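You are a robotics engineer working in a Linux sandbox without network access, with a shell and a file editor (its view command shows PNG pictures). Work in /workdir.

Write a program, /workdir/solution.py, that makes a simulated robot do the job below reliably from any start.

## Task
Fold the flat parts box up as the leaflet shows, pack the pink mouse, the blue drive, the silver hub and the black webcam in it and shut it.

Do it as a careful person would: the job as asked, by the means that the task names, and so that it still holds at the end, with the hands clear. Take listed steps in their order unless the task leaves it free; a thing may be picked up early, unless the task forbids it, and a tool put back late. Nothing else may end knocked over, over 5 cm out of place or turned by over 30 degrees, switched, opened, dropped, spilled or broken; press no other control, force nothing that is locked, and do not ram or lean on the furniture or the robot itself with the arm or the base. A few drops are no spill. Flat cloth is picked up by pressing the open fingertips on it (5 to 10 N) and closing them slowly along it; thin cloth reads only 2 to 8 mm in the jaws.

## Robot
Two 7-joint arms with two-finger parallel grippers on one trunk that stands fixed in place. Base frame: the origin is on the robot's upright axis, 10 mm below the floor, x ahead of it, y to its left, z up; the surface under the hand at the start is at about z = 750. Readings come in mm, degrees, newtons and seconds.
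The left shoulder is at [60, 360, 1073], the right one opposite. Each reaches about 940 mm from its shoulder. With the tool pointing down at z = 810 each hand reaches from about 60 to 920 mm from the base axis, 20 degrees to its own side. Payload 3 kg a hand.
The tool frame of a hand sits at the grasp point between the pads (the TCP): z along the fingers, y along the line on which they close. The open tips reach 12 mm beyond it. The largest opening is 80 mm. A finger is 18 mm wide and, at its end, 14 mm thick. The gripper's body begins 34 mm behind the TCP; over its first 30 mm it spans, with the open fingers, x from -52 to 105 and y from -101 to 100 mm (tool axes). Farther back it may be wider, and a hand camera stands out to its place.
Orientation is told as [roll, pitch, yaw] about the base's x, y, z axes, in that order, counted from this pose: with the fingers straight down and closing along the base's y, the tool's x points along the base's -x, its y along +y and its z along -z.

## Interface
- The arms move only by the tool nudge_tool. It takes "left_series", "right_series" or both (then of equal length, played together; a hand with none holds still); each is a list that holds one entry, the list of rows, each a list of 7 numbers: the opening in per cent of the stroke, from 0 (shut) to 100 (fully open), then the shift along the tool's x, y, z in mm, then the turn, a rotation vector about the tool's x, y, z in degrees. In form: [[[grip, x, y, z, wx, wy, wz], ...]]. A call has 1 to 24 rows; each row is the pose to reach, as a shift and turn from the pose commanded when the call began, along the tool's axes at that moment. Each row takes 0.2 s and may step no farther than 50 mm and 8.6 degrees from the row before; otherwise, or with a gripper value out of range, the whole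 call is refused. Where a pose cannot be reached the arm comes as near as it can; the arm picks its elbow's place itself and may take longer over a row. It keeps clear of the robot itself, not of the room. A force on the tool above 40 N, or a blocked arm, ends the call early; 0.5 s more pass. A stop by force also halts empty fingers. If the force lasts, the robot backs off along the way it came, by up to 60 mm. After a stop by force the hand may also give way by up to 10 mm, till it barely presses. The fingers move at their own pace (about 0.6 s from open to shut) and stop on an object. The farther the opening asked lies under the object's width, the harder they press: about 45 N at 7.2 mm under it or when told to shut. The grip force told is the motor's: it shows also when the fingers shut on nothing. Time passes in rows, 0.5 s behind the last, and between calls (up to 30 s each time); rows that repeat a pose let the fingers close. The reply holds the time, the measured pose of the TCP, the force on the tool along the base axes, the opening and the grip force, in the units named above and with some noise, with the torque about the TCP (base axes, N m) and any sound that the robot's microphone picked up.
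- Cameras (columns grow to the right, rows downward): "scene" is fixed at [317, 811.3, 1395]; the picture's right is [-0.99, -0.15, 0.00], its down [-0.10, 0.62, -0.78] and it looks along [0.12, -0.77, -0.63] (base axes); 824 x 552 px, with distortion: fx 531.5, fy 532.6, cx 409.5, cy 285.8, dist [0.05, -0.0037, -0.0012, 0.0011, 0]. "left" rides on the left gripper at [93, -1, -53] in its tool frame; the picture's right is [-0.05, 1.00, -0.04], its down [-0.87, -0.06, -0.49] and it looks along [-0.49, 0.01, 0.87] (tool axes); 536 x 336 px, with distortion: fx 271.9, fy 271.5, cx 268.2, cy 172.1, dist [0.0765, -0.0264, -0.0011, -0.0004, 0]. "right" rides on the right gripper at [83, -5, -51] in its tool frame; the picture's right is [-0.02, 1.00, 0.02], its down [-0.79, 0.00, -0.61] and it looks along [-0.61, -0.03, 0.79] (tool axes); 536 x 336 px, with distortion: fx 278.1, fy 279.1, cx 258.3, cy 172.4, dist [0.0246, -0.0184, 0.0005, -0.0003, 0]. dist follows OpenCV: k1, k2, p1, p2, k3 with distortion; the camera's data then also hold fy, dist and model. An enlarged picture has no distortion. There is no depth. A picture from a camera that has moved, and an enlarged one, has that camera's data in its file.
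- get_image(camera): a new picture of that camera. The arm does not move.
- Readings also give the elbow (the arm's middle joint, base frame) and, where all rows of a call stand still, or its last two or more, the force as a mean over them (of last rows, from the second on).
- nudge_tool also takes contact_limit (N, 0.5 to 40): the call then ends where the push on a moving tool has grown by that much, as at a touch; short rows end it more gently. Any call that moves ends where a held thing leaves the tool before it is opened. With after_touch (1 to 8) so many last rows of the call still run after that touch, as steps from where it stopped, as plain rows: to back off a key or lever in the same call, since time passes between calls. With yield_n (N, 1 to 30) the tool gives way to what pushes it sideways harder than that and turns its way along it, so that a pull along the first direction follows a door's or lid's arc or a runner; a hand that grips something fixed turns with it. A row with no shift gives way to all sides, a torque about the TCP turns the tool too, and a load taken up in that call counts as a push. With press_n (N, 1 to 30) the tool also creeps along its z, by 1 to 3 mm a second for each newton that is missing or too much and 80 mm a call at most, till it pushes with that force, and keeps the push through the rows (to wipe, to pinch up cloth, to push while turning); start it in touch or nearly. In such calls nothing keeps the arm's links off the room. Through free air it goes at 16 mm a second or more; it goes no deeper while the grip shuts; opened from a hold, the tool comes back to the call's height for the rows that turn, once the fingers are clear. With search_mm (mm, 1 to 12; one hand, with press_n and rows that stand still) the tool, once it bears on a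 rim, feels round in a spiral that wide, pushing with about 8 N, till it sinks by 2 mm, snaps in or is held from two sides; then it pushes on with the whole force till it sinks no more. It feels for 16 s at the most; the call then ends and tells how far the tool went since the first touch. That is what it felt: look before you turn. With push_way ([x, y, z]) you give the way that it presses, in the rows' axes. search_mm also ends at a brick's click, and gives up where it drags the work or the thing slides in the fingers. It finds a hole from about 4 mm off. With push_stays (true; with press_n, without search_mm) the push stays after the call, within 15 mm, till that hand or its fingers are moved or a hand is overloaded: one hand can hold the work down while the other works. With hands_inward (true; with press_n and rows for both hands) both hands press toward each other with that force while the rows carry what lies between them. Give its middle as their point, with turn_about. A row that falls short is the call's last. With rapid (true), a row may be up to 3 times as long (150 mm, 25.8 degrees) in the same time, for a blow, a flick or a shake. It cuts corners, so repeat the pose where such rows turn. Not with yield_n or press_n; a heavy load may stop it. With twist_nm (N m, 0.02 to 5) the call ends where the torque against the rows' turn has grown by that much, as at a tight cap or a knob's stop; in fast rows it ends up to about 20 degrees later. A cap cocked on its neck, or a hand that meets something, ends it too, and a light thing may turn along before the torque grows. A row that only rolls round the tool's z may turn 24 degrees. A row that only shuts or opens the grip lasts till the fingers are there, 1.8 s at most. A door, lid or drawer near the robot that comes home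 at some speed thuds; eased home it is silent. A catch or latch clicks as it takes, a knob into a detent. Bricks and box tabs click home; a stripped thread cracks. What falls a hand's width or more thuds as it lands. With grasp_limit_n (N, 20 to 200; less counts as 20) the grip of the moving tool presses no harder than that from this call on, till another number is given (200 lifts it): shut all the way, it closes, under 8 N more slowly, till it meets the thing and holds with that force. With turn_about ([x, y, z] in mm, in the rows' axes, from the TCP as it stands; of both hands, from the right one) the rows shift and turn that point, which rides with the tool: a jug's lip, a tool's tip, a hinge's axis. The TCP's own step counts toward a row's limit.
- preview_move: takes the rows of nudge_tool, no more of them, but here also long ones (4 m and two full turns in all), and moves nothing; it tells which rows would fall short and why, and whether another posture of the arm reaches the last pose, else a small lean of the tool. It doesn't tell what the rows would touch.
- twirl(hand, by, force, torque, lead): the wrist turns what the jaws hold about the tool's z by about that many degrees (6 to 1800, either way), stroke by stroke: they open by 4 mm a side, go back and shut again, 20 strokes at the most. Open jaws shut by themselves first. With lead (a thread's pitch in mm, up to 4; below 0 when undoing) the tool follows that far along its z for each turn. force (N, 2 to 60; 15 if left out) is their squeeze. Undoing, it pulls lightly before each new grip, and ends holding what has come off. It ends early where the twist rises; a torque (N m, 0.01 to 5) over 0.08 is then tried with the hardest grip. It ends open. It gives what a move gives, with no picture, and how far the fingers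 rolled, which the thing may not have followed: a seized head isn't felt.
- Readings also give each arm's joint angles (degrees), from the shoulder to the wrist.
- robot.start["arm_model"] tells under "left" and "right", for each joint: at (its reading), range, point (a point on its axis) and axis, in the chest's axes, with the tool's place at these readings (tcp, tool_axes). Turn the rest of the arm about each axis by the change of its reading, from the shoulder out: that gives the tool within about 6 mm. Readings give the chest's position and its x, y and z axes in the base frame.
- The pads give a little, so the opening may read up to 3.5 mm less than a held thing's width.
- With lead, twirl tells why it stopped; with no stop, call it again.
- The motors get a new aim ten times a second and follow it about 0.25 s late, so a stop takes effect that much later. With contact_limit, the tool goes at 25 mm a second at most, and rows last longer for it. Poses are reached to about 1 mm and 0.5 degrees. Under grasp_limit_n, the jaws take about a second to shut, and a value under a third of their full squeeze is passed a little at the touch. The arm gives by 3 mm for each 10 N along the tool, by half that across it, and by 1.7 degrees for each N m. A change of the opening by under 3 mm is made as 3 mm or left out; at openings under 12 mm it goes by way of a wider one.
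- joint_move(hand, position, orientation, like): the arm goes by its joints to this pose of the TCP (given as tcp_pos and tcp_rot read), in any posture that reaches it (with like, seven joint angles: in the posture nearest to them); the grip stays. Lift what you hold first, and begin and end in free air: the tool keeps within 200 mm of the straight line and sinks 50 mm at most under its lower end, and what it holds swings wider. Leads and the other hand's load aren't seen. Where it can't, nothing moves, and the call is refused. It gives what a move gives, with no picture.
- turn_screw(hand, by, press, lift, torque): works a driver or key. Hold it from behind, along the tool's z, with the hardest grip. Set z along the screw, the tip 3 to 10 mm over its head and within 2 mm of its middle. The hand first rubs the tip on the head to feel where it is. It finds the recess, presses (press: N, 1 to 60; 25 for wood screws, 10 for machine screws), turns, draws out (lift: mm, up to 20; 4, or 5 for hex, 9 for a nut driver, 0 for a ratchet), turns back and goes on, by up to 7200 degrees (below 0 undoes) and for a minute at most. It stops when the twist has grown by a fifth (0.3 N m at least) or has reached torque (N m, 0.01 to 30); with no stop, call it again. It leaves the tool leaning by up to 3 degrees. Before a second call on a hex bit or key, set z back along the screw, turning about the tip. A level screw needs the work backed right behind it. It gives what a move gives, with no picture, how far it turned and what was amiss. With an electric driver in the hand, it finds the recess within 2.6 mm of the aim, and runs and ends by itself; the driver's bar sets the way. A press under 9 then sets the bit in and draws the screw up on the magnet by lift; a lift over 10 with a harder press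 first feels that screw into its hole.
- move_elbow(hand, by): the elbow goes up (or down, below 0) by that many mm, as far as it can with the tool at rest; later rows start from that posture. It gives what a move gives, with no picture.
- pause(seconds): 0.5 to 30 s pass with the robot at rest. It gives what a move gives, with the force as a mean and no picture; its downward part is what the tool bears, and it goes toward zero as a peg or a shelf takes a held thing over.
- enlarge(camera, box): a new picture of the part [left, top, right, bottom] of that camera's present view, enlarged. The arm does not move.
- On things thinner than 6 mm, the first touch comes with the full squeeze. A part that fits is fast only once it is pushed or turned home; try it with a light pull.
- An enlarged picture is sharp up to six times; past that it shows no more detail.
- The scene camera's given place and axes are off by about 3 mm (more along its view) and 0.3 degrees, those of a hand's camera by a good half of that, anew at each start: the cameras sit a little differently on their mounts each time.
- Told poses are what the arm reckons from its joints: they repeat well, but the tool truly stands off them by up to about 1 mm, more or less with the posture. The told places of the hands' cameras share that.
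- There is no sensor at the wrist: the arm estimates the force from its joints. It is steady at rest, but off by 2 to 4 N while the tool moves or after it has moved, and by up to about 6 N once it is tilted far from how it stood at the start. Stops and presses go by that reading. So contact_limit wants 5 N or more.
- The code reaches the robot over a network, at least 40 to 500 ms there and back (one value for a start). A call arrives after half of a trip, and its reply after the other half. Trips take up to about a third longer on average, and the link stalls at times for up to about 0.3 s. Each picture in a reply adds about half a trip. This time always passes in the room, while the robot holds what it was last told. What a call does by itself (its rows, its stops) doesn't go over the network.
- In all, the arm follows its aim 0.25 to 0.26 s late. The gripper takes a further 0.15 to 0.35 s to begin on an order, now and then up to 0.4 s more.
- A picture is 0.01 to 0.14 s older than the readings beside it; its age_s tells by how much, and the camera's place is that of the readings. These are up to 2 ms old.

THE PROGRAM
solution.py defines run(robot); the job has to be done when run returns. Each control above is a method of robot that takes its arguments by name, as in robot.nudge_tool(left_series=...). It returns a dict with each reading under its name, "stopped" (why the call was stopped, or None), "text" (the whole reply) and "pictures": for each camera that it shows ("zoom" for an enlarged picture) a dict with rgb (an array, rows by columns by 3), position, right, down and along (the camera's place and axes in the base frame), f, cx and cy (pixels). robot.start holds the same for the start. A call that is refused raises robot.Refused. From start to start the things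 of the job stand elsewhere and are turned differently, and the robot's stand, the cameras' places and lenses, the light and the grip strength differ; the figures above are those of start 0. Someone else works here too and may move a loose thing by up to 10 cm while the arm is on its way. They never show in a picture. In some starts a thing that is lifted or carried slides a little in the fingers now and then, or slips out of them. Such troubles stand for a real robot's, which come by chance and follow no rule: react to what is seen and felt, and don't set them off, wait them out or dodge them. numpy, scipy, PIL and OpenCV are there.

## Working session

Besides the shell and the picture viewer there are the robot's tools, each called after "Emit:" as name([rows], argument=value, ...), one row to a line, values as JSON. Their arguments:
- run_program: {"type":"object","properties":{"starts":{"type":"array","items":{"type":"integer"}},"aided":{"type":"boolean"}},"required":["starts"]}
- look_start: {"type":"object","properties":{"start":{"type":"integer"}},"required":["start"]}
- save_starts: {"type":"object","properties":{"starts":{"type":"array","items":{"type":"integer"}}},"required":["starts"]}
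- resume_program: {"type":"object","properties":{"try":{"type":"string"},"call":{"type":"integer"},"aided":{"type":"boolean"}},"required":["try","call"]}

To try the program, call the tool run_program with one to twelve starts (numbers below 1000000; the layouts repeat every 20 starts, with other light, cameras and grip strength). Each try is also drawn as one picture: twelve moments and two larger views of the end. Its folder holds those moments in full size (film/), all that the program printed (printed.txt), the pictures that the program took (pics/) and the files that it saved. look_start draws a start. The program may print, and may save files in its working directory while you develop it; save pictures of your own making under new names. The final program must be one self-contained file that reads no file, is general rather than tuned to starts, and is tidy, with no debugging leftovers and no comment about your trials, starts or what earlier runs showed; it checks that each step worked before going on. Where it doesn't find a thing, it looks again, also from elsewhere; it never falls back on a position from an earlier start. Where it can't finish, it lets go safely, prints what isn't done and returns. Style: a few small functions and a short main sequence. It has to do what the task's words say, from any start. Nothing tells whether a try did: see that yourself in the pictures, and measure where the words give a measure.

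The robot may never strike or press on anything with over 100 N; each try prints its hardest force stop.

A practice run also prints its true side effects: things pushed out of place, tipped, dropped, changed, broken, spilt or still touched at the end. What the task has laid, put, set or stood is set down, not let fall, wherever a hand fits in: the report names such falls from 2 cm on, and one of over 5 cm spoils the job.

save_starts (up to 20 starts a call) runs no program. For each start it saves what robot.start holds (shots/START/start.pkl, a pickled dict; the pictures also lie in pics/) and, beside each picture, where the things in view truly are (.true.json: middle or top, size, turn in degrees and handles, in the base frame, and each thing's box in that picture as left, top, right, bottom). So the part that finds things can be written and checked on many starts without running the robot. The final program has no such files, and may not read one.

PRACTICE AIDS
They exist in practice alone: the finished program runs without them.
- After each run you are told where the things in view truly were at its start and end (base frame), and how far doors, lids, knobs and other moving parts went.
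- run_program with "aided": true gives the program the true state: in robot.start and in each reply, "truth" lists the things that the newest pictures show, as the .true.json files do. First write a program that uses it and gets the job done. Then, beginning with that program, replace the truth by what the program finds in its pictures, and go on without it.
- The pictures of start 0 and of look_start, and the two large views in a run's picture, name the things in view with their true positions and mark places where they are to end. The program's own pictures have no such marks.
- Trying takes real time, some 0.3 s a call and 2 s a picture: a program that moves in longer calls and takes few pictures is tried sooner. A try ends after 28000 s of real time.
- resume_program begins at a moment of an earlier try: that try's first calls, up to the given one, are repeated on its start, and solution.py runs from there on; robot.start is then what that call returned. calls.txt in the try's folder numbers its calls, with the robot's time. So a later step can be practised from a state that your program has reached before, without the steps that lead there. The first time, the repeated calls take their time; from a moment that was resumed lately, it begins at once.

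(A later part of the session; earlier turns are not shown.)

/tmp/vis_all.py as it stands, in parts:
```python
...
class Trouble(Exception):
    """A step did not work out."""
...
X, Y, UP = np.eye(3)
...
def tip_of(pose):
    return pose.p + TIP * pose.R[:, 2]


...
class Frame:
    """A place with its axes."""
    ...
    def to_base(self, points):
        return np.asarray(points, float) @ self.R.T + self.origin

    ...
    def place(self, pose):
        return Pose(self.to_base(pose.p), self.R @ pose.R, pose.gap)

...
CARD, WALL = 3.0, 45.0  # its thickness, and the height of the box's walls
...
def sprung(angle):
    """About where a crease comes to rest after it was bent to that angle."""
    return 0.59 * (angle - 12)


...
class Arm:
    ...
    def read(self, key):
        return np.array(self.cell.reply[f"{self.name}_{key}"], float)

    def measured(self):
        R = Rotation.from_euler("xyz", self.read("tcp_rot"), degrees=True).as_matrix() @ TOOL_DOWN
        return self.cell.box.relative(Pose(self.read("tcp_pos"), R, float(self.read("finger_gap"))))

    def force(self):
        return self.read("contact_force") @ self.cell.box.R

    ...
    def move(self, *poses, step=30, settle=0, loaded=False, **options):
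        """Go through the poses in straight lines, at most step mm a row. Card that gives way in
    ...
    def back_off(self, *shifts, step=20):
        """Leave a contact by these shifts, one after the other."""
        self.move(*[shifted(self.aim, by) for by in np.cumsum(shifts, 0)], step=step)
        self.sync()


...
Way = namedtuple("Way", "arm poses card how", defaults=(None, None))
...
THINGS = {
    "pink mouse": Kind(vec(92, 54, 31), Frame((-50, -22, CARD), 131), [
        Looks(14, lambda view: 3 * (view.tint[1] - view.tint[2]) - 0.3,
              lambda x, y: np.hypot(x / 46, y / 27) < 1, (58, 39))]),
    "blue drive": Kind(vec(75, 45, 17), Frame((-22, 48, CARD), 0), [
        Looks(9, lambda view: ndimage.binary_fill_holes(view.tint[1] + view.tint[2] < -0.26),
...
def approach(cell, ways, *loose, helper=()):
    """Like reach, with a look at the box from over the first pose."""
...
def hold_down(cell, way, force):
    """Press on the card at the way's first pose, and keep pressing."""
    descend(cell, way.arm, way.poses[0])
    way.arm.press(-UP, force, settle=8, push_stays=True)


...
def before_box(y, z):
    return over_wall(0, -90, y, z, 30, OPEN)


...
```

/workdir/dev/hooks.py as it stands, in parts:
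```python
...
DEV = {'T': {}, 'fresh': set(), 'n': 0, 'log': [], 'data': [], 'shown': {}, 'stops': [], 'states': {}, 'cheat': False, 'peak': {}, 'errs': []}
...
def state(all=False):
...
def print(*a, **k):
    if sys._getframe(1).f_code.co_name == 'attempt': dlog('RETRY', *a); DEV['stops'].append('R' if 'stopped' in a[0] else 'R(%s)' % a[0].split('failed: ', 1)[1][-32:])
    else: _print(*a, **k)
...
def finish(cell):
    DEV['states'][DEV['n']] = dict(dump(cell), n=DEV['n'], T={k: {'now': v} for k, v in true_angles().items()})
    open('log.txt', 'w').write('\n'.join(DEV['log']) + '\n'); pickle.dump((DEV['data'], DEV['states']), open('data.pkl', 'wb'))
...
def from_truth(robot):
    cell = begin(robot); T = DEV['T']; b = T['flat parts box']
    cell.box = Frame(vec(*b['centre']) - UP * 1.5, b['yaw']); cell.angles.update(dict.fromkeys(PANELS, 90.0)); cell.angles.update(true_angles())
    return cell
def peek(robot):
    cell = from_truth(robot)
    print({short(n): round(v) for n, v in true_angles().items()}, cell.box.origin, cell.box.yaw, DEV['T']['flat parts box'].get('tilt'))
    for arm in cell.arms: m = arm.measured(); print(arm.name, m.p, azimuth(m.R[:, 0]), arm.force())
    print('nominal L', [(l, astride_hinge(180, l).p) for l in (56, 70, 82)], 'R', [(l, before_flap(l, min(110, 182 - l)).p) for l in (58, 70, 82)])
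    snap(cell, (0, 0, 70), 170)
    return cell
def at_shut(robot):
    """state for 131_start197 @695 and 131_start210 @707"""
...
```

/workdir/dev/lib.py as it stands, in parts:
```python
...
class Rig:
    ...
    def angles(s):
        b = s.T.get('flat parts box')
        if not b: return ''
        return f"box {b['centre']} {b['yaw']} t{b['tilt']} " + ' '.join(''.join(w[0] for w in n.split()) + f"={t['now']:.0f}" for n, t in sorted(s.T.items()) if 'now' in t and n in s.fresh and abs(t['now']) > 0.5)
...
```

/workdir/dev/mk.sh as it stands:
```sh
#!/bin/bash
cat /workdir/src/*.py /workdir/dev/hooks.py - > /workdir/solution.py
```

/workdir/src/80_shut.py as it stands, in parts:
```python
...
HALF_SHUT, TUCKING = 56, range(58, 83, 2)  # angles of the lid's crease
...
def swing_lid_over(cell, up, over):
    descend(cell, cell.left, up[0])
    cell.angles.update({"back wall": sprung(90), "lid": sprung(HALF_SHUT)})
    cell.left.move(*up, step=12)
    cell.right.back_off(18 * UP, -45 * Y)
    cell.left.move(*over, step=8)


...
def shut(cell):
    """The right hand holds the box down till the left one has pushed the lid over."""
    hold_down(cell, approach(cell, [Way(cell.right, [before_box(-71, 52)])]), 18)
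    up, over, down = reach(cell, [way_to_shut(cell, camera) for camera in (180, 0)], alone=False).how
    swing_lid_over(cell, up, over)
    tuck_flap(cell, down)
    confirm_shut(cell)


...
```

Emit:
resume_program(try="131_start210", call=707, aided=true)

```text
start 210: the program ran to its end; ended at 1404 s after 40 calls; force stops 1, the hardest at 40 N; side effects: sp box back is still touched; sp box flap is still touched; picture: runs/135_start210/film.png
truly, at the start (base frame, mm): flat parts box middle [521.0, 248.0, 749.0], turned 30.0 degrees; pink mouse middle [505.0, -234.0, 763.0], turned -170.0 degrees; flat parts box inside top [520.0, 249.0, 751.0], turned 30.0 degrees; blue drive middle [659.0, -190.0, 756.0], turned -14.0 degrees; silver hub middle [554.0, -19.0, 757.0], turned 27.0 degrees; black webcam middle [678.0, 35.0, 762.0], turned -118.0 degrees; flat parts box left side middle [414.0, 185.0, 749.0], turned to 0.0 degrees (shut 90.0, open 0.0); flat parts box front wall middle [574.0, 158.0, 749.0], turned to -0.0 degrees (shut 90.0, open 0.0); flat parts box left front ear middle [468.0, 93.0, 749.0], turned to -0.0 degrees (shut 90.0, open 0.0); flat parts box wall top middle [587.0, 136.0, 749.0], turned to -0.0 degrees (shut 90.0, open 0.0); flat parts box back wall middle [468.0, 338.0, 749.0], turned to -0.0 degrees (shut 90.0, open 0.0); flat parts box left back ear middle [362.0, 274.0, 749.0], turned to 0.0 degrees (shut 90.0, open 0.0); flat parts box inner wall middle [600.0, 114.0, 749.0], turned to 0.0 degrees (shut 90.0, open 0.0); flat parts box right side middle [628.0, 311.0, 749.0], turned to 0.0 degrees (shut 90.0, open 0.0); flat parts box right front ear middle [682.0, 219.0, 749.0], turned to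 -0.0 degrees (shut 90.0, open 0.0); flat parts box right back ear middle [575.0, 400.0, 749.0], turned to 0.0 degrees (shut 90.0, open 0.0)
truly, at the end (base frame, mm): flat parts box middle [533.0, 147.0, 749.0], turned -11.0 degrees; pink mouse middle [479.0, 139.0, 766.0], turned -153.0 degrees; flat parts box inside top [534.0, 148.0, 751.0], turned -11.0 degrees; blue drive middle [521.0, 199.0, 759.0], turned -11.0 degrees; silver hub middle [592.0, 164.0, 760.0], turned 102.0 degrees; black webcam middle [550.0, 119.0, 765.0], turned -55.0 degrees; flat parts box lid flap middle [523.0, 95.0, 854.0], turned to 94.0 degrees (shut 90.0, open 0.0); flat parts box lid middle [537.0, 167.0, 832.0], turned to 66.9 degrees (shut 90.0, open 0.0); flat parts box back wall middle [550.0, 230.0, 772.0], turned to 82.9 degrees (shut 90.0, open 0.0); flat parts box wall top middle [518.0, 70.0, 794.0], turned to 84.9 degrees (shut 90.0, open 0.0); flat parts box right back ear middle [623.0, 209.0, 771.0], turned to 89.1 degrees (shut 90.0, open 0.0); flat parts box left back ear middle [474.0, 239.0, 772.0], turned to 89.1 degrees (shut 90.0, open 0.0); flat parts box inner wall middle [519.0, 74.0, 773.0], turned to 94.1 degrees (shut 90.0, open 0.0); flat parts box front wall middle [517.0, 67.0, 772.0], turned to 89.4 degrees (shut 90.0, open 0.0); flat parts box right lid wing middle [629.0, 137.0, 819.0], turned to 93.1 degrees (shut 90.0, open 0.0); flat parts box left lid wing middle [441.0, 175.0, 819.0], turned to 93.2 degrees (shut 90.0, open 0.0)
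truly, parts that move: flat parts box left side turns from 90 (shut) to 0 (open) degrees: 0 at the start, 0 to 157.4 on the way, 89.7 at the end; flat parts box front wall turns from 90 (shut) to 0 (open) degrees: -0 at the start, -0.2 to 90.7 on the way, 89.4 at the end; flat parts box left front ear turns from 90 (shut) to 0 (open) degrees: -0 at the start, -63.9 to 135.3 on the way, 89.6 at the end; flat parts box wall top turns from 90 (shut) to 0 (open) degrees: -0 at the start, -0 to 98.3 on the way, 84.9 at the end; flat parts box back wall turns from 90 (shut) to 0 (open) degrees: -0 at the start, -1.4 to 90.6 on the way, 82.9 at the end; flat parts box left back ear turns from 90 (shut) to 0 (open) degrees: 0 at the start, -64.5 to 150 on the way, 89.1 at the end; flat parts box inner wall turns from 90 (shut) to 0 (open) degrees: 0 at the start, 0 to 110.9 on the way, 94.1 at the end; flat parts box right side turns from 90 (shut) to 0 (open) degrees: 0 at the start, 0 to 162.4 on the way, 90.4 at the end
#8 descend r 1,-71,53 ln30 F-3,2,4 g80.2:0N  
#9 hold_down r 1,-70,53 ln31 F-4,1,18 g80.2:0N  
#10 reach l -1,329,110 ln22 F-1,-0,1 g80.2:0N oF-5,1,18 f=56
   way 0 of 2
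#11 descend l -1,329,110 ln22 F-1,-0,1 g80.2:0N oF-4,2,18 
#12 descend l -1,329,110 ln22 F-1,-0,1 g80.2:0N oF-5,2,18 
#13 descend l 0,329,55 ln22 F2,-0,1 g80.2:0N oF-5,2,19 
#14 descend l -0,329,10 ln22 F1,0,1 g80.2:0N oF-5,1,19 
#15 run l -0,195,142 ln22 F-0,1,-0 g80.2:0N oF-4,2,18 bw=52 l=5
#16 run l -1,160,162 ln22 F1,1,-1 g80.2:0N oF-4,2,18 bw=63 l=6
#17 run l -1,122,175 ln22 F1,1,-2 g80.2:0N oF-4,1,19 bw=74
#18 run l -0,82,178 ln22 F-0,0,1 g80.2:0N oF-4,2,18 bw=87 l=8
#19 run l -1,52,174 ln22 F-0,2,0 g80.2:0N oF-3,2,18 bw=91 l=16
#20 run l -1,21,165 ln22 F0,0,0 g80.2:0N oF-4,2,18 l=29
#21 run l 0,50,115 ln30 F0,0,1 g80.2:0N oF-4,1,19 lbe=90 l=39
#23 run r -1,-116,63 ln30 F-1,1,1 g80.2:0N  
#24 fine l 0,55,98 ln36 F-0,-2,1 g79.8:0N  box-1,-1,-0.5
#25 fine l 0,60,81 ln41 F0,-1,4 g80.2:0N  box-1,-1,-0.5 l=42
#26 fine l -0,66,65 ln46 F-2,0,1 g80.2:0N  box-1,-2,-0.5
#27 fine l 0,62,64 ln45 F1,-0,0 g80.2:0N  box-1,-6,-0.5 l=44
#28 fine l 0,58,63 ln42 F-1,1,1 g80.2:0N  box-1,-9,-0.5 l=47
#29 fine l -0,54,62 ln40 F0,1,3 g80.2:0N  box-1,-12,-0.5 l=49
#30 fine r 0,-116,119 ln30 F-2,0,-2 g80.2:0N  box-1,-12,-0.5
#31 fine r 1,-115,175 ln30 F-3,1,0 g80.2:0N  box-1,-12,-0.5
#32 fine r 1,-83,170 ln30 F-1,-1,-1 g80.2:0N  box-1,-12,-0.5
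#33 fine r 1,-51,165 ln30 F-4,0,-1 g80.2:0N  box-1,-12,-0.5
#34 run r 1,-74,137 ln30 F-3,2,2 g80.2:0N  box-1,-12,-0.5 l=52
#35 run r 1,-76,131 ln30 F-5,2,2 g79.8:0N  box-1,-12,-0.5 f=60
#36 run r 1,-76,125 ln30 F-3,0,2 g80.2:0N  box-1,-12,-0.5 f=65 l=55
#37 run r 1,-75,120 ln30 F0,-1,1 g80.2:0N  box-1,-11,-0.5 bw=85 l=62
#38 run r 1,-72,114 ln30 F-2,-2,1 g80.2:0N  box-1,-7,-0.5 bw=83 l=66
#39 run r 1,-68,109 ln30 F-2,-4,1 g80.2:0N  box-2,-3,+0.5 f=73
#40 run r 1,-63,107 ln30 F-3,-6,3 g80.2:0N  box-2,-2,+0.5 f=94
```

```bash
cd /workdir && dev/mk.sh <<'E'
def run(robot): peek(robot)
E
```

```text
(no output)
```

Emit:
resume_program(try="131_start210", call=720, aided=true)

```text
start 210: the program ran to its end; ended at 1381 s after 5 calls; force stops 0; side effects: sp box lid is still touched; sp webcam is still touched; sp box roll is still touched; picture: runs/136_start210/film.png
truly, at the start (base frame, mm): flat parts box middle [521.0, 248.0, 749.0], turned 30.0 degrees; pink mouse middle [505.0, -234.0, 763.0], turned -170.0 degrees; flat parts box inside top [520.0, 249.0, 751.0], turned 30.0 degrees; blue drive middle [659.0, -190.0, 756.0], turned -14.0 degrees; silver hub middle [554.0, -19.0, 757.0], turned 27.0 degrees; black webcam middle [678.0, 35.0, 762.0], turned -118.0 degrees; flat parts box left side middle [414.0, 185.0, 749.0], turned to 0.0 degrees (shut 90.0, open 0.0); flat parts box front wall middle [574.0, 158.0, 749.0], turned to -0.0 degrees (shut 90.0, open 0.0); flat parts box left front ear middle [468.0, 93.0, 749.0], turned to -0.0 degrees (shut 90.0, open 0.0); flat parts box wall top middle [587.0, 136.0, 749.0], turned to -0.0 degrees (shut 90.0, open 0.0); flat parts box back wall middle [468.0, 338.0, 749.0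], turned to -0.0 degrees (shut 90.0, open 0.0); flat parts box left back ear middle [362.0, 274.0, 749.0], turned to 0.0 degrees (shut 90.0, open 0.0); flat parts box inner wall middle [600.0, 114.0, 749.0], turned to 0.0 degrees (shut 90.0, open 0.0); flat parts box right side middle [628.0, 311.0, 749.0], turned to 0.0 degrees (shut 90.0, open 0.0); flat parts box right front ear middle [682.0, 219.0, 749.0], turned to -0.0 degrees (shut 90.0, open 0.0); flat parts box right back ear middle [575.0, 400.0, 749.0], turned to 0.0 degrees (shut 90.0, open 0.0)
truly, at the end (base frame, mm): flat parts box middle [533.0, 134.0, 749.0], turned -11.0 degrees; pink mouse middle [479.0, 126.0, 766.0], turned -153.0 degrees; blue drive middle [520.0, 186.0, 759.0], turned -10.0 degrees; flat parts box wall top middle [517.0, 57.0, 794.0], turned to 89.3 degrees (shut 90.0, open 0.0); flat parts box inner wall middle [518.0, 61.0, 772.0], turned to 89.8 degrees (shut 90.0, open 0.0); flat parts box front wall middle [517.0, 54.0, 772.0], turned to 89.3 degrees (shut 90.0, open 0.0); flat parts box lid middle [540.0, 171.0, 857.0], turned to 33.9 degrees (shut 90.0, open 0.0); flat parts box back wall middle [548.0, 214.0, 772.0], turned to 90.6 degrees (shut 90.0, open 0.0); flat parts box lid flap middle [528.0, 111.0, 920.0], turned to 55.7 degrees (shut 90.0, open 0.0); flat parts box left lid wing middle [443.0, 174.0, 850.0], turned to 93.4 degrees (shut 90.0, open 0.0); flat parts box left side middle [433.0, 154.0, 772.0], turned to 89.7 degrees (shut 90.0, open 0.0); flat parts box left back ear middle [473.0, 225.0, 772.0], turned to 90.1 degrees (shut 90.0, open 0.0); box leaflet middle [919.0, 189.0, 880.0], turned -81.0 degrees
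truly, parts that move: flat parts box left side turns from 90 (shut) to 0 (open) degrees: 0 at the start, 0 to 89.7 on the way, 89.7 at the end; flat parts box front wall turns from 90 (shut) to 0 (open) degrees: -0 at the start, -0 to 90.5 on the way, 89.3 at the end; flat parts box left front ear turns from 90 (shut) to 0 (open) degrees: -0 at the start, -0 to -0 on the way, -0 at the end; flat parts box wall top turns from 90 (shut) to 0 (open) degrees: -0 at the start, -0 to 89.3 on the way, 89.3 at the end; flat parts box back wall turns from 90 (shut) to 0 (open) degrees: -0 at the start, -0 to 90.6 on the way, 90.6 at the end; flat parts box left back ear turns from 90 (shut) to 0 (open) degrees: 0 at the start, 0 to 90.1 on the way, 90.1 at the end; flat parts box inner wall turns from 90 (shut) to 0 (open) degrees: 0 at the start, 0 to 94.4 on the way, 89.8 at the end; flat parts box right side turns from 90 (shut) to 0 (open) degrees: 0 at the start, 0 to 90.4 on the way, 90.4 at the end
{'wt': 89, 'iw': 90, 'fw': 89, 'l': 34, 'bw': 91, 'f': 56, 'lw': 93, 'rw': 93, 'ls': 90, 'rs': 90} [533.  134.  747.5] -10.999999999999998 0
left [ -1.2  70.5 125.9] 179.5 [ 0.9 -0.7  2.1]
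right [ -1.1 -62.3  43. ] -90.3 [-1.5  1.6  7.3]
nominal L [(56, array([ 0. , 61.1, 70.9])), (70, array([ 0. , 53.3, 64.3])), (82, array([ 0. , 48.1, 57.3]))] R [(58, array([  0. , -67.5, 111. ])), (70, array([  0. , -76.6,  81.5])), (82, array([  0. , -83.5,  69.4]))]
```

Emit:
resume_program(try="131_start210", call=721, aided=true)

```text
start 210: the program ran to its end; ended at 1383 s after 5 calls; force stops 0; side effects: sp box lid is still touched; picture: runs/137_start210/film.png
truly, at the start (base frame, mm): flat parts box middle [521.0, 248.0, 749.0], turned 30.0 degrees; pink mouse middle [505.0, -234.0, 763.0], turned -170.0 degrees; flat parts box inside top [520.0, 249.0, 751.0], turned 30.0 degrees; blue drive middle [659.0, -190.0, 756.0], turned -14.0 degrees; silver hub middle [554.0, -19.0, 757.0], turned 27.0 degrees; black webcam middle [678.0, 35.0, 762.0], turned -118.0 degrees; flat parts box left side middle [414.0, 185.0, 749.0], turned to 0.0 degrees (shut 90.0, open 0.0); flat parts box front wall middle [574.0, 158.0, 749.0], turned to -0.0 degrees (shut 90.0, open 0.0); flat parts box left front ear middle [468.0, 93.0, 749.0], turned to -0.0 degrees (shut 90.0, open 0.0); flat parts box wall top middle [587.0, 136.0, 749.0], turned to -0.0 degrees (shut 90.0, open 0.0); flat parts box back wall middle [468.0, 338.0, 749.0], turned to -0.0 degrees (shut 90.0, open 0.0); flat parts box left back ear middle [362.0, 274.0, 749.0], turned to 0.0 degrees (shut 90.0, open 0.0); flat parts box inner wall middle [600.0, 114.0, 749.0], turned to 0.0 degrees (shut 90.0, open 0.0); flat parts box right side middle [628.0, 311.0, 749.0], turned to 0.0 degrees (shut 90.0, open 0.0); flat parts box right front ear middle [682.0,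 219.0, 749.0], turned to -0.0 degrees (shut 90.0, open 0.0); flat parts box right back ear middle [575.0, 400.0, 749.0], turned to 0.0 degrees (shut 90.0, open 0.0)
truly, at the end (base frame, mm): flat parts box middle [526.0, 99.0, 749.0], turned -11.0 degrees; pink mouse middle [472.0, 92.0, 766.0], turned -153.0 degrees; blue drive middle [514.0, 153.0, 759.0], turned -10.0 degrees; flat parts box wall top middle [511.0, 22.0, 794.0], turned to 89.6 degrees (shut 90.0, open 0.0); flat parts box inner wall middle [511.0, 25.0, 772.0], turned to 89.5 degrees (shut 90.0, open 0.0); flat parts box front wall middle [510.0, 18.0, 772.0], turned to 89.4 degrees (shut 90.0, open 0.0); flat parts box lid middle [538.0, 157.0, 866.0], turned to 23.4 degrees (shut 90.0, open 0.0); flat parts box back wall middle [542.0, 180.0, 772.0], turned to 86.0 degrees (shut 90.0, open 0.0); flat parts box lid flap middle [529.0, 115.0, 943.0], turned to 55.6 degrees (shut 90.0, open 0.0); flat parts box left lid wing middle [440.0, 159.0, 863.0], turned to 93.4 degrees (shut 90.0, open 0.0); flat parts box left side middle [426.0, 119.0, 772.0], turned to 89.7 degrees (shut 90.0, open 0.0); flat parts box left back ear middle [467.0, 191.0, 772.0], turned to 89.3 degrees (shut 90.0, open 0.0); flat parts box right side middle [625.0, 79.0, 772.0], turned to 90.4 degrees (shut 90.0, open 0.0); flat parts box right back ear middle [616.0, 161.0, 771.0], turned to 89.9 degrees (shut 90.0, open 0.0); box leaflet middle [919.0, 189.0, 880.0], turned -81.0 degrees
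truly, parts that move: flat parts box left side turns from 90 (shut) to 0 (open) degrees: 0 at the start, 0 to 89.7 on the way, 89.7 at the end; flat parts box front wall turns from 90 (shut) to 0 (open) degrees: -0 at the start, -0 to 89.4 on the way, 89.4 at the end; flat parts box left front ear turns from 90 (shut) to 0 (open) degrees: -0 at the start, -0 to -0 on the way, -0 at the end; flat parts box wall top turns from 90 (shut) to 0 (open) degrees: -0 at the start, -0 to 89.6 on the way, 89.6 at the end; flat parts box back wall turns from 90 (shut) to 0 (open) degrees: -0 at the start, -0 to 90.6 on the way, 86 at the end; flat parts box left back ear turns from 90 (shut) to 0 (open) degrees: 0 at the start, 0 to 89.3 on the way, 89.3 at the end; flat parts box inner wall turns from 90 (shut) to 0 (open) degrees: 0 at the start, 0 to 89.8 on the way, 89.5 at the end; flat parts box right side turns from 90 (shut) to 0 (open) degrees: 0 at the start, 0 to 90.4 on the way, 90.4 at the end
{'wt': 90, 'iw': 90, 'fw': 89, 'l': 23, 'bw': 86, 'f': 56, 'lw': 93, 'ls': 90, 'lbe': 89, 'rs': 90, 'rbe': 90} [526.   99.  747.5] -10.999999999999998 0
left [ -0.2 106.1 125.4] 179.5 [ 0.3 -2.1  0.5]
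right [ -1.8 -72.   58.6] -90.40000000000002 [-2.6  0.5 -0.7]
nominal L [(56, array([ 0. , 61.1, 70.9])), (70, array([ 0. , 53.3, 64.3])), (82, array([ 0. , 48.1, 57.3]))] R [(58, array([  0. , -67.5, 111. ])), (70, array([  0. , -76.6,  81.5])), (82, array([  0. , -83.5,  69.4]))]
```

Emit:
resume_program(try="131_start197", call=710, aided=true)

```text
start 197: the program ran to its end; ended at 1289 s after 5 calls; force stops 0; side effects: sp box lid is still touched; picture: runs/138_start197/film.png
truly, at the start (base frame, mm): flat parts box middle [518.0, 16.0, 740.0], turned -23.0 degrees; pink mouse middle [631.0, -185.0, 754.0], turned 101.0 degrees; flat parts box inside top [519.0, 18.0, 742.0], turned -23.0 degrees; blue drive middle [373.0, -176.0, 747.0], turned -147.0 degrees; silver hub middle [588.0, -366.0, 747.0], turned -155.0 degrees; black webcam middle [405.0, -311.0, 752.0], turned -49.0 degrees; flat parts box left side middle [404.0, 64.0, 740.0], turned to 0.0 degrees (shut 90.0, open 0.0); flat parts box left front ear middle [363.0, -34.0, 740.0], turned to -0.0 degrees (shut 90.0, open 0.0); flat parts box left back ear middle [444.0, 160.0, 740.0], turned to 0.0 degrees (shut 90.0, open 0.0); flat parts box front wall middle [478.0, -80.0, 740.0], turned to -0.0 degrees (shut 90.0, open 0.0); flat parts box wall top middle [468.0, -104.0, 740.0], turned to -0.0 degrees (shut 90.0, open 0.0); flat parts box back wall middle [559.0, 113.0, 740.0], turned to -0.0 degrees (shut 90.0, open 0.0); flat parts box inner wall middle [458.0, -127.0, 740.0], turned to 0.0 degrees (shut 90.0, open 0.0); flat parts box right front ear middle [591.0, -130.0, 740.0], turned to -0.0 degrees (shut 90.0, open 0.0); flat parts box left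 lid wing middle [493.0, 251.0, 740.0], turned to 0.0 degrees (shut 90.0, open 0.0); flat parts box right side middle [633.0, -32.0, 740.0], turned to 0.0 degrees (shut 90.0, open 0.0)
truly, at the end (base frame, mm): flat parts box middle [529.0, 141.0, 740.0], turned -13.0 degrees; pink mouse middle [476.0, 131.0, 757.0], turned 30.0 degrees; flat parts box wall top middle [511.0, 65.0, 786.0], turned to 88.0 degrees (shut 90.0, open 0.0); flat parts box back wall middle [547.0, 221.0, 763.0], turned to 90.6 degrees (shut 90.0, open 0.0); flat parts box lid middle [534.0, 164.0, 835.0], turned to 49.1 degrees (shut 90.0, open 0.0); flat parts box front wall middle [510.0, 62.0, 763.0], turned to 89.3 degrees (shut 90.0, open 0.0); flat parts box inner wall middle [512.0, 69.0, 764.0], turned to 91.1 degrees (shut 90.0, open 0.0); flat parts box left back ear middle [473.0, 235.0, 763.0], turned to 90.0 degrees (shut 90.0, open 0.0); flat parts box right back ear middle [621.0, 201.0, 763.0], turned to 90.1 degrees (shut 90.0, open 0.0); flat parts box lid flap middle [518.0, 94.0, 897.0], turned to -4.0 degrees (shut 90.0, open 0.0); flat parts box left lid wing middle [438.0, 172.0, 824.0], turned to 93.6 degrees (shut 90.0, open 0.0); flat parts box left side middle [430.0, 164.0, 763.0], turned to 90.3 degrees (shut 90.0, open 0.0); flat parts box right side middle [628.0, 119.0, 763.0], turned to 90.3 degrees (shut 90.0, open 0.0); box leaflet middle [858.0, -88.0, 872.0], turned -99.0 degrees
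truly, parts that move: flat parts box left side turns from 90 (shut) to 0 (open) degrees: 0 at the start, 0 to 90.3 on the way, 90.3 at the end; flat parts box left front ear turns from 90 (shut) to 0 (open) degrees: -0 at the start, -0 to -0 on the way, -0 at the end; flat parts box left back ear turns from 90 (shut) to 0 (open) degrees: 0 at the start, 0 to 90 on the way, 90 at the end; flat parts box front wall turns from 90 (shut) to 0 (open) degrees: -0 at the start, -0 to 90.6 on the way, 89.3 at the end; flat parts box wall top turns from 90 (shut) to 0 (open) degrees: -0 at the start, -0 to 88 on the way, 88 at the end; flat parts box back wall turns from 90 (shut) to 0 (open) degrees: -0 at the start, -0 to 90.6 on the way, 90.6 at the end; flat parts box inner wall turns from 90 (shut) to 0 (open) degrees: 0 at the start, 0 to 93.6 on the way, 91.1 at the end; flat parts box right front ear turns from 90 (shut) to 0 (open) degrees: -0 at the start, -0 to -0 on the way, -0 at the end
{'wt': 88, 'bw': 91, 'l': 49, 'fw': 89, 'iw': 91, 'lbe': 90, 'rbe': 90, 'f': -4, 'lw': 94, 'rw': 94, 'ls': 90, 'rs': 90} [529.  141.  738.5] -13.000000000000002 0
left [-0.3 72.8 72.5] 179.70000000000002 [ 0.4 -0.9  2.5]
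right [  -0.9 -110.3   72.8] -90.1 [-2.6 -0.7  2. ]
nominal L [(56, array([ 0. , 61.1, 70.9])), (70, array([ 0. , 53.3, 64.3])), (82, array([ 0. , 48.1, 57.3]))] R [(58, array([  0. , -67.5, 111. ])), (70, array([  0. , -76.6,  81.5])), (82, array([  0. , -83.5,  69.4]))]
```

```bash
cd /workdir && dev/mk.sh <<'E'
def run(robot):
    cell = at_shut(robot); left, right = cell.arms
    try:
        for y in (-71, -74, -77, -80, -83, -86, -69, -68, -67):
            hold_down(cell, Way(cell.right, [before_box(y, 52)]), 18)
            robot.pause(seconds=20); cell.reply = cell.robot.pause(seconds=0.5)
            print(y, tip_of(right.measured()), right.force(), tip_of(right.aim), state())
            right.back_off(50 * UP)
    except Trouble as e: print(e)
    finish(cell)
E
```

```text
(no output)
```

Emit:
resume_program(try="131_start210", call=707, aided=true)

```text
start 210: the program ran to its end; ended at 1621 s after 76 calls; force stops 0; side effects: none; picture: runs/139_start210/film.png
truly, at the start (base frame, mm): flat parts box middle [521.0, 248.0, 749.0], turned 30.0 degrees; pink mouse middle [505.0, -234.0, 763.0], turned -170.0 degrees; flat parts box inside top [520.0, 249.0, 751.0], turned 30.0 degrees; blue drive middle [659.0, -190.0, 756.0], turned -14.0 degrees; silver hub middle [554.0, -19.0, 757.0], turned 27.0 degrees; black webcam middle [678.0, 35.0, 762.0], turned -118.0 degrees; flat parts box left side middle [414.0, 185.0, 749.0], turned to 0.0 degrees (shut 90.0, open 0.0); flat parts box front wall middle [574.0, 158.0, 749.0], turned to -0.0 degrees (shut 90.0, open 0.0); flat parts box left front ear middle [468.0, 93.0, 749.0], turned to -0.0 degrees (shut 90.0, open 0.0); flat parts box wall top middle [587.0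, 136.0, 749.0], turned to -0.0 degrees (shut 90.0, open 0.0); flat parts box back wall middle [468.0, 338.0, 749.0], turned to -0.0 degrees (shut 90.0, open 0.0); flat parts box left back ear middle [362.0, 274.0, 749.0], turned to 0.0 degrees (shut 90.0, open 0.0); flat parts box inner wall middle [600.0, 114.0, 749.0], turned to 0.0 degrees (shut 90.0, open 0.0); flat parts box right side middle [628.0, 311.0, 749.0], turned to 0.0 degrees (shut 90.0, open 0.0); flat parts box right front ear middle [682.0, 219.0, 749.0], turned to -0.0 degrees (shut 90.0, open 0.0); flat parts box right back ear middle [575.0, 400.0, 749.0], turned to 0.0 degrees (shut 90.0, open 0.0)
truly, at the end (base frame, mm): flat parts box middle [534.0, 142.0, 749.0], turned -12.0 degrees; pink mouse middle [480.0, 134.0, 766.0], turned -153.0 degrees; flat parts box inside top [534.0, 144.0, 751.0], turned -12.0 degrees; blue drive middle [521.0, 194.0, 759.0], turned -11.0 degrees; silver hub middle [593.0, 159.0, 760.0], turned 102.0 degrees; black webcam middle [551.0, 114.0, 765.0], turned -55.0 degrees; flat parts box wall top middle [518.0, 65.0, 794.0], turned to 91.5 degrees (shut 90.0, open 0.0); flat parts box inner wall middle [519.0, 69.0, 772.0], turned to 87.6 degrees (shut 90.0, open 0.0); flat parts box front wall middle [517.0, 62.0, 772.0], turned to 89.4 degrees (shut 90.0, open 0.0); flat parts box right side middle [633.0, 121.0, 772.0], turned to 90.3 degrees (shut 90.0, open 0.0); flat parts box left side middle [434.0, 162.0, 772.0], turned to 89.7 degrees (shut 90.0, open 0.0); flat parts box right back ear middle [624.0, 204.0, 771.0], turned to 89.1 degrees (shut 90.0, open 0.0); flat parts box left back ear middle [475.0, 236.0, 772.0], turned to 86.0 degrees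 (shut 90.0, open 0.0); flat parts box back wall middle [555.0, 244.0, 753.0], turned to 10.3 degrees (shut 90.0, open 0.0); flat parts box lid middle [575.0, 339.0, 770.0], turned to -1.1 degrees (shut 90.0, open 0.0); flat parts box right lid wing middle [669.0, 320.0, 787.0], turned to 93.2 degrees (shut 90.0, open 0.0)
truly, parts that move: flat parts box left side turns from 90 (shut) to 0 (open) degrees: 0 at the start, 0 to 89.7 on the way, 89.7 at the end; flat parts box front wall turns from 90 (shut) to 0 (open) degrees: -0 at the start, -0 to 90.5 on the way, 89.4 at the end; flat parts box left front ear turns from 90 (shut) to 0 (open) degrees: -0 at the start, -0 to -0 on the way, -0 at the end; flat parts box wall top turns from 90 (shut) to 0 (open) degrees: -0 at the start, -0 to 91.5 on the way, 91.5 at the end; flat parts box back wall turns from 90 (shut) to 0 (open) degrees: -0 at the start, -0 to 10.3 on the way, 10.3 at the end; flat parts box left back ear turns from 90 (shut) to 0 (open) degrees: 0 at the start, 0 to 86.1 on the way, 86 at the end; flat parts box inner wall turns from 90 (shut) to 0 (open) degrees: 0 at the start, 0 to 94.4 on the way, 87.6 at the end; flat parts box right side turns from 90 (shut) to 0 (open) degrees: 0 at the start, 0 to 90.4 on the way, 90.3 at the end
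-71 [ -0.1 -70.5  52.6] [-4.8  0.9 17.5] [  0. -71.  52.] 
-74 [  0.8 -73.2  52.2] [-4.9 -0.4 17.8] [ -0. -74.  52.] 
-77 [  1.1 -76.4  51. ] [-4.  0. 18.] [  0. -77.  52.] 
-80 [ -0.2 -79.3  48.8] [-6.5 -1.  18.6] [ -0. -80.  52.] 
-83 [  0.5 -82.1  47.3] [-3.4  0.1 17.6] [  0. -83.  52.] 
-86 [  1.1 -85.1  45.3] [-1.1 -0.9 17.4] [  0. -86.  52.] 
-69 [  0.3 -67.6  49.9] [-6.   0.4 18.4] [  0. -69.  52.] 
-68 [  0.7 -64.7  42.3] [-3.5  6.1 17.4] [ -0. -68.  52.] box-0,-2,-0.5
-67 [  1.  -64.3  36.2] [-5.1  4.5 17.4] [ -0. -67.  52.] box-1,-5,-0.5
```

```bash
cd /workdir && python - <<'E'
p='src/80_shut.py'; s=open(p).read()
s=s.replace("""    hold_down(cell, approach(cell, [Way(cell.right, [before_box(-71, 52)])]), 18)""","""    hold_down(cell, approach(cell, [Way(cell.right, [before_box(-78, 51)])]), 18)""")
s=s.replace("""    cell.left.move(*up, step=12)
    cell.right.back_off""","""    cell.left.move(*up, step=12)
    if tip_of(cell.right.measured())[2] < WALL - 2:
        raise Trouble("the right hand slips off the front wall")
    cell.right.back_off""")
open(p,'w').write(s)
E
cat >> dev/hooks.py <<'E'
def after_fail(robot):
    cell = from_truth(robot); z = cell.box.origin[2]
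    cell.leaflet, cell.table = (Frame((765.75, -71.4, z), -7.75), Frame((306, 16, z), -5)) if z < 743 else (Frame((822.8, 172.4, z), 9.0), Frame((349.6, 247.4, z), 5))
    for n, k in THINGS.items(): cell.things[n] = Frame(cell.box.to_base(k.place.origin), cell.box.yaw + k.place.yaw)
    cell.work = 'lid'; print(state(True)); cell.angles.update({"back wall": sprung(90), "lid": sprung(HALF_SHUT), "flap": 60})
    return cell
E
dev/mk.sh <<'E'
def run(robot):
    cell = after_fail(robot)
    try: shut_once = lambda c: shut(c); DEV['step'] = 'shut'; shut(cell)
    except Trouble as e: print(e)
    finish(cell); print('\n'.join(l[:110] for l in DEV['log'][3:] if 'tuck_flap l' not in l))
E
cat src/62_tray.py | sed -n 1,175p
```

```text
# ---------------------------------------------------------------- making the tray

# For each work: a good x, y and yaw of the box, and places of a wrist (arm, x, y) with the least
# and the greatest distance that they may have from its shoulder.
WORK = {
    "tray": (vec(530, 150, -2), [("left", -140, 90, 230, 750), ("left", -330, -80, 200, 750),
                                 ("left", 100, -180, 300, 780), ("right", 150, -90, 300, 845),
                                 ("right", -250, -80, 485, 720)]),
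    "lid": (vec(540, 150, -14), [("left", -100, 215, 335, 750), ("left", 100, -170, 300, 760),
                                 ("left", -214, 378, 290, 772), ("left", 214, 378, 290, 772),
                                 ("right", 0, -70, 300, 750)]),
}
ASIDE = vec(-30, -40, 0)  # takes the right hand from the left side out from under the left arm


def sign_of(name):
    """1 for a panel on the right, -1 for one on the left."""
    return np.sign(PANELS[name].outline[0][0])


def tipped(name, angle):
    """The floor's frame when it is tipped up about that panel's crease."""
    panel = PANELS[name]
    frame = swung(heading(panel.outward) * panel.hinge + UP * CARD / 2, heading(panel.outward + 90), angle)
    return Frame(frame.origin + UP * angle / 27, R=frame.R)


def side_grip(name, y, camera, lean):
    """The pose that holds a side upright by its faces, leaning along it."""
    return tips(vec(PANELS[name].hinge * sign_of(name), y, 26), tool(camera, lean, 90), 0)


def over_wall(x, camera, y, z, lean, gap, side=None):
    """A pose at the front wall, leaning away from the box."""
    return tips(vec(x, y, z), tool(camera, lean, -90), gap, side)


def grip_card(arm, name):
    arm.grip(0, grasp_limit_n=FULL_GRIP)
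    if arm.measured().gap < 1:
        raise Trouble(f"the {name} is not in the fingers")


def take_hold(cell, way, name):
    """Grip the side or wall at the way's first pose. The hand follows the edge of a slanting side
    while its fingers bring that upright."""
    grip, (cos, sin, _) = way.poses[0], heading(np.clip(cell.angles[name], 35, 90))
    slanting = shifted(grip, (WALL - 9.5 / sin) * cos * heading(PANELS[name].outward) + WALL * (sin - 1) * UP)
    width = 19 * cos / sin + CARD
    descend(cell, way.arm, slanting._replace(gap=width + 32))
    way.arm.grip(width + 5, grasp_limit_n=FULL_GRIP)
    way.arm.move(grip, step=8)
    grip_card(way.arm, name)
    return way


def hold_down(cell, way, force):
    """Press on the card at the way's first pose, and keep pressing."""
    descend(cell, way.arm, way.poses[0])
    way.arm.press(-UP, force, settle=8, push_stays=True)


def at_left_edge(camera, angle, below):
    """The pose with the back of a finger on the left side and its tip that far below the edge."""
    lean = np.clip(angle / 4 - 4, -1, 15)
    cos, sin, _ = heading(max(angle, 90 - lean))
    edge = folded("left side", {"left side": angle}, (-146.5, -12, 0))
    return finger_back(edge + below * vec(cos, 0, -sin), tool(camera, lean, 180), 14, 0)


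def rub_edge_up(cell, camera):
    """Push on the flat side's edge and take it up by friction. Where the finger loses it, the
    blank is slid a little, as the table's edge may be in the way."""
    holder, arm = cell.arms
    poses = [at_left_edge(camera, angle, 0.7) for angle in (0, 8, 16, 24, 32, 45)]
    arm.move(shifted(poses[0], vec(-4.5, 0, 40)), shifted(poses[0], -4.5 * X), step=10)
    arm.move(shifted(poses[0], 2 * X), step=3)
    arm.press(X, 15, settle=6)
    arm.aim = poses[0]
    arm.press(X, 15, *poses[1:3], step=3)
    if arm.force()[0] > -5:
        arm.back_off(40 * UP, ASIDE)
        holder.drag(-10 * X)
        raise Trouble("the left side's edge slips off")
    arm.press(X, 13, *poses[3:5], step=3)
    arm.move(poses[5], step=4)
    slid = (arm.measured().p - poses[5].p) * X
    cell.box = Frame(cell.box.to_base(slid), cell.box.yaw)
    arm.back_off(-35 * X)


def raise_left_side(cell):
    """The left hand holds the blank down while the right one pushes the side upright."""
    def pushing(camera):
        poses = [at_left_edge(camera, angle, 9) for angle in range(15, 140, 10)]
        coming = [shifted(poses[0], by - 14 * X) for by in (ASIDE + 36 * UP, 36 * UP, 0)]
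        return Way(cell.right, coming + [shifted(pose, 2 * X) for pose in poses], how=camera)

    ways = [pushing(-90), pushing(90)]
    holds = [Way(cell.left, [tips(vec(50, 12, CARD + lean / 10), tool(toward + flip, lean, toward), OPEN)])
             for toward, lean, flip in product((0, 30, 60), (15, 25), (0, 180))]
    hold_down(cell, approach(cell, holds, "left side", helper=ways[0].poses[1::2]), 22)
    arm, poses, _, camera = reach(cell, ways, alone=False)
    descend(cell, arm, poses[0])
    if cell.angles["left side"] < 13:
        rub_edge_up(cell, camera)
    arm.move(*poses[1:3], step=15, settle=2)
    arm.move(*poses[3:], step=5)
    arm.back_off(-50 * X, ASIDE)
    cell.angles["left side"] = sprung(128)
    withdraw(cell)
    confirm(cell, cell.left, "left side", 52)


def work_places(cell, work):
    """Places for the box that are on the table, clear of the rest, and in reach for that work,
    the best first."""
    box, outline, things = cell.box, edges(cell.angles, 25), thing_points(cell)[:, :2]
    support = vec((-112, -82, 0), (-112, 82, 0), (-50, 280, 0))
    elbow_room = along([(205, -130, 0), (205, 250, 0), (120, 340, 0)], 30)
    liked, needs = WORK[work]
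    shoulders = vec(*[getattr(cell, need[0]).shoulder for need in needs])
    *wrists, nearest, farthest = vec(*[need[1:] for need in needs]).T

    def from_things(frame):
        return cdist(frame.to_base(outline)[:, :2], things).min()

    def cost(shift):
        frame = box.moved(*shift)
        away = norm((frame.to_base(np.column_stack([*wrists, nearest * 0])) - shoulders)[:, :2])
        from_edge = cell.table.to_local(frame.to_base(support))[:, 0].min()
        lacking = vec(-from_edge, 16 - from_edge, -leaflet_distance(cell, frame.to_base(elbow_room)).min(),
                      np.maximum(nearest - away, away - farthest).max(), 28 - from_things(frame),
                      8 - min(from_things(box.moved(*shift * t)) for t in (0.3, 0.65)))
        return (norm((vec(*frame.origin[:2], frame.yaw) - liked) * (1, 0.6, 4))
                + lacking.clip(0) @ (8, 2, 8, 5, 12, 30))

    best = min(vec(*product(range(-120, 121, 20), range(-120, 161, 20), range(-66, 25, 6))), key=cost)
    around = best + vec(*product(range(-2, 3), repeat=3)) * (8, 8, 2)
    return [box.moved(*shift) for shift in sorted(around, key=cost)]


def place_box(cell, work, lack=None):
    """Slide the box by a raised side to where the hands can do that work and, if they lacked
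    room, where they have it to spare."""
    def will_do(place):
        nearby = [place.moved(x, y, 0) for x, y in product((5, -5), repeat=2)]
        return not lack or all(lack.cured_at(cell, box) for box in nearby)

    places, card, ways = work_places(cell, work), standing_edges(cell.angles), []
    goal = next(filter(will_do, places), places[0])
    side = "right side" if cell.angles["right side"] > 45 else "left side"
    stages = [Frame(cell.box.to_local(goal.origin) * t + UP * z, (goal.yaw - cell.box.yaw) * t)
              for t, z in ((0, 0), (0, 2), (0.33, 2), (0.67, 2), (1, 2), (1, 0))]
    for arm, y, camera in product(cell.arms, (45, 0), (90, -90)):
        grip = side_grip(side, y, camera, 0)
        ways.append(Way(arm, [stage.place(grip) for stage in stages],
                        [stage.to_base(card) for stage in stages]))
    arm, poses, *_ = take_hold(cell, approach(cell, ways), side)
    arm.move(*poses, step=12)
    cell.box = Frame(cell.box.to_base(stages[-1].origin), cell.box.yaw + stages[-1].yaw)
    cell.work = work
    let_go(cell, arm)


def raise_right_side(cell):
    """The left hand keeps the side on the table while the right one tips the floor up and back."""
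    angles, hinge = np.linspace(0, 50, 8), -PANELS["left side"].hinge * X
    lifts = [tipped("right side", angle).to_base(hinge) - hinge for angle in angles]
    card = tipped("right side", 50).to_base(edges({"right side": 50, "left side": 40}))
    ways = [Way(cell.right, [shifted(side_grip("left side", -52, *how), lift) for lift in lifts])
            for how in product((-90, 90), (-15, 0, -28))]
    holds = [Way(cell.left, [tips(vec(122, 50, 4 + lean / 3), tool(camera, lean, camera + 90), 14)], [card])
             for camera, lean in product((0, 15, -15), (8, 17, 0))]
    right, poses, *_ = take_hold(cell, approach(cell, ways, helper=holds[0].poses), "left side")
```

Emit:
resume_program(try="131_start210", call=762, aided=true)

```text
start 210: the program ran to its end; ended at 1472 s after 21 calls; force stops 1, the hardest at 42 N; side effects: sp box front is still touched; sp box roll is still touched; sp box lid is still touched; picture: runs/140_start210/film.png
truly, at the start (base frame, mm): flat parts box middle [521.0, 248.0, 749.0], turned 30.0 degrees; pink mouse middle [505.0, -234.0, 763.0], turned -170.0 degrees; flat parts box inside top [520.0, 249.0, 751.0], turned 30.0 degrees; blue drive middle [659.0, -190.0, 756.0], turned -14.0 degrees; silver hub middle [554.0, -19.0, 757.0], turned 27.0 degrees; black webcam middle [678.0, 35.0, 762.0], turned -118.0 degrees; flat parts box left side middle [414.0, 185.0, 749.0], turned to 0.0 degrees (shut 90.0, open 0.0); flat parts box front wall middle [574.0, 158.0, 749.0], turned to -0.0 degrees (shut 90.0, open 0.0); flat parts box left front ear middle [468.0, 93.0, 749.0], turned to -0.0 degrees (shut 90.0, open 0.0); flat parts box wall top middle [587.0, 136.0, 749.0], turned to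 -0.0 degrees (shut 90.0, open 0.0); flat parts box back wall middle [468.0, 338.0, 749.0], turned to -0.0 degrees (shut 90.0, open 0.0); flat parts box left back ear middle [362.0, 274.0, 749.0], turned to 0.0 degrees (shut 90.0, open 0.0); flat parts box inner wall middle [600.0, 114.0, 749.0], turned to 0.0 degrees (shut 90.0, open 0.0); flat parts box right side middle [628.0, 311.0, 749.0], turned to 0.0 degrees (shut 90.0, open 0.0); flat parts box right front ear middle [682.0, 219.0, 749.0], turned to -0.0 degrees (shut 90.0, open 0.0); flat parts box right back ear middle [575.0, 400.0, 749.0], turned to 0.0 degrees (shut 90.0, open 0.0)
truly, at the end (base frame, mm): flat parts box middle [538.0, 97.0, 749.0], turned -14.0 degrees; pink mouse middle [483.0, 91.0, 766.0], turned -153.0 degrees; flat parts box inside top [538.0, 99.0, 751.0], turned -14.0 degrees; blue drive middle [528.0, 149.0, 759.0], turned -10.0 degrees; silver hub middle [598.0, 108.0, 760.0], turned 99.0 degrees; black webcam middle [554.0, 70.0, 765.0], turned -58.0 degrees; flat parts box wall top middle [519.0, 21.0, 794.0], turned to 89.5 degrees (shut 90.0, open 0.0); flat parts box front wall middle [518.0, 18.0, 772.0], turned to 89.4 degrees (shut 90.0, open 0.0); flat parts box inner wall middle [520.0, 25.0, 772.0], turned to 89.6 degrees (shut 90.0, open 0.0); flat parts box lid flap middle [537.0, 95.0, 899.0], turned to 97.7 degrees (shut 90.0, open 0.0); flat parts box lid middle [551.0, 151.0, 851.0], turned to 63.0 degrees (shut 90.0, open 0.0); flat parts box left lid wing middle [453.0, 160.0, 843.0], turned to 88.6 degrees (shut 90.0, open 0.0); flat parts box left side middle [439.0, 122.0, 772.0], turned to 89.2 degrees (shut 90.0, open 0.0); flat parts box right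 side middle [636.0, 73.0, 772.0], turned to 89.3 degrees (shut 90.0, open 0.0); flat parts box back wall middle [560.0, 186.0, 769.0], turned to 63.6 degrees (shut 90.0, open 0.0); flat parts box left back ear middle [481.0, 188.0, 772.0], turned to 97.0 degrees (shut 90.0, open 0.0)
truly, parts that move: flat parts box left side turns from 90 (shut) to 0 (open) degrees: 0 at the start, 0 to 89.7 on the way, 89.2 at the end; flat parts box front wall turns from 90 (shut) to 0 (open) degrees: -0 at the start, -0 to 90.1 on the way, 89.4 at the end; flat parts box left front ear turns from 90 (shut) to 0 (open) degrees: -0 at the start, -0 to -0 on the way, -0 at the end; flat parts box wall top turns from 90 (shut) to 0 (open) degrees: -0 at the start, -0 to 89.6 on the way, 89.5 at the end; flat parts box back wall turns from 90 (shut) to 0 (open) degrees: -0 at the start, -0 to 89.5 on the way, 63.6 at the end; flat parts box left back ear turns from 90 (shut) to 0 (open) degrees: 0 at the start, 0 to 97 on the way, 97 at the end; flat parts box inner wall turns from 90 (shut) to 0 (open) degrees: 0 at the start, 0 to 89.6 on the way, 89.6 at the end; flat parts box right side turns from 90 (shut) to 0 (open) degrees: 0 at the start, 0 to 90.4 on the way, 89.3 at the end
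bw=51 f=98 fw=89 iw=90 lbe=87 ls=90 lw=91 l=52 rs=90 rw=91 wt=90
the left arm stopped in row 17 (left hand): the force on the tool passed its limit at 42 N (the readings are from after the stop); the commanded pose is now the measured one
#8 views_ove r 0,-78,246 ln0 F-1,0,1 g80.2:0N  rbe=89
#9 LOOK True {} 
#10 descend r 0,-78,244 ln30 F-3,2,1 g80.2:0N  
#11 descend r 0,-78,244 ln30 F-3,2,1 g80.2:0N  
#12 descend r -1,-78,76 ln30 F-3,0,-0 g80.2:0N  
#13 descend r -1,-78,51 ln30 F-0,1,2 g80.2:0N  
#14 hold_down r -0,-77,50 ln30 F-5,-2,18 g79.8:0N  
#15 reach l 0,285,243 ln22 F-1,1,1 g80.2:0N oF-6,-2,18 
   way 0 of 2
#16 descend l 0,285,243 ln22 F-1,1,1 g80.2:0N oF-6,-2,18 
#17 descend l 0,285,243 ln22 F-1,1,1 g80.2:0N oF-6,-1,17 
#18 descend l 1,285,131 ln22 F-1,-1,-1 g80.2:0N oF-6,-2,18 
#19 descend l 1,286,106 ln22 F1,-1,0 g80.2:0N oF-6,-2,18 
#20 swing_lid l -0,87,178 ln22 F2,0,-0 g80.2:0N oF-6,-1,18 
#21 swing_lid l -3,42,147 ln29 F-1,-0,3 g80.2:0N  box+10,-1,-2.7 bw=64 lw=89 l=63 rw=88
   !! stopped in row 17 (left hand): 42 N
```

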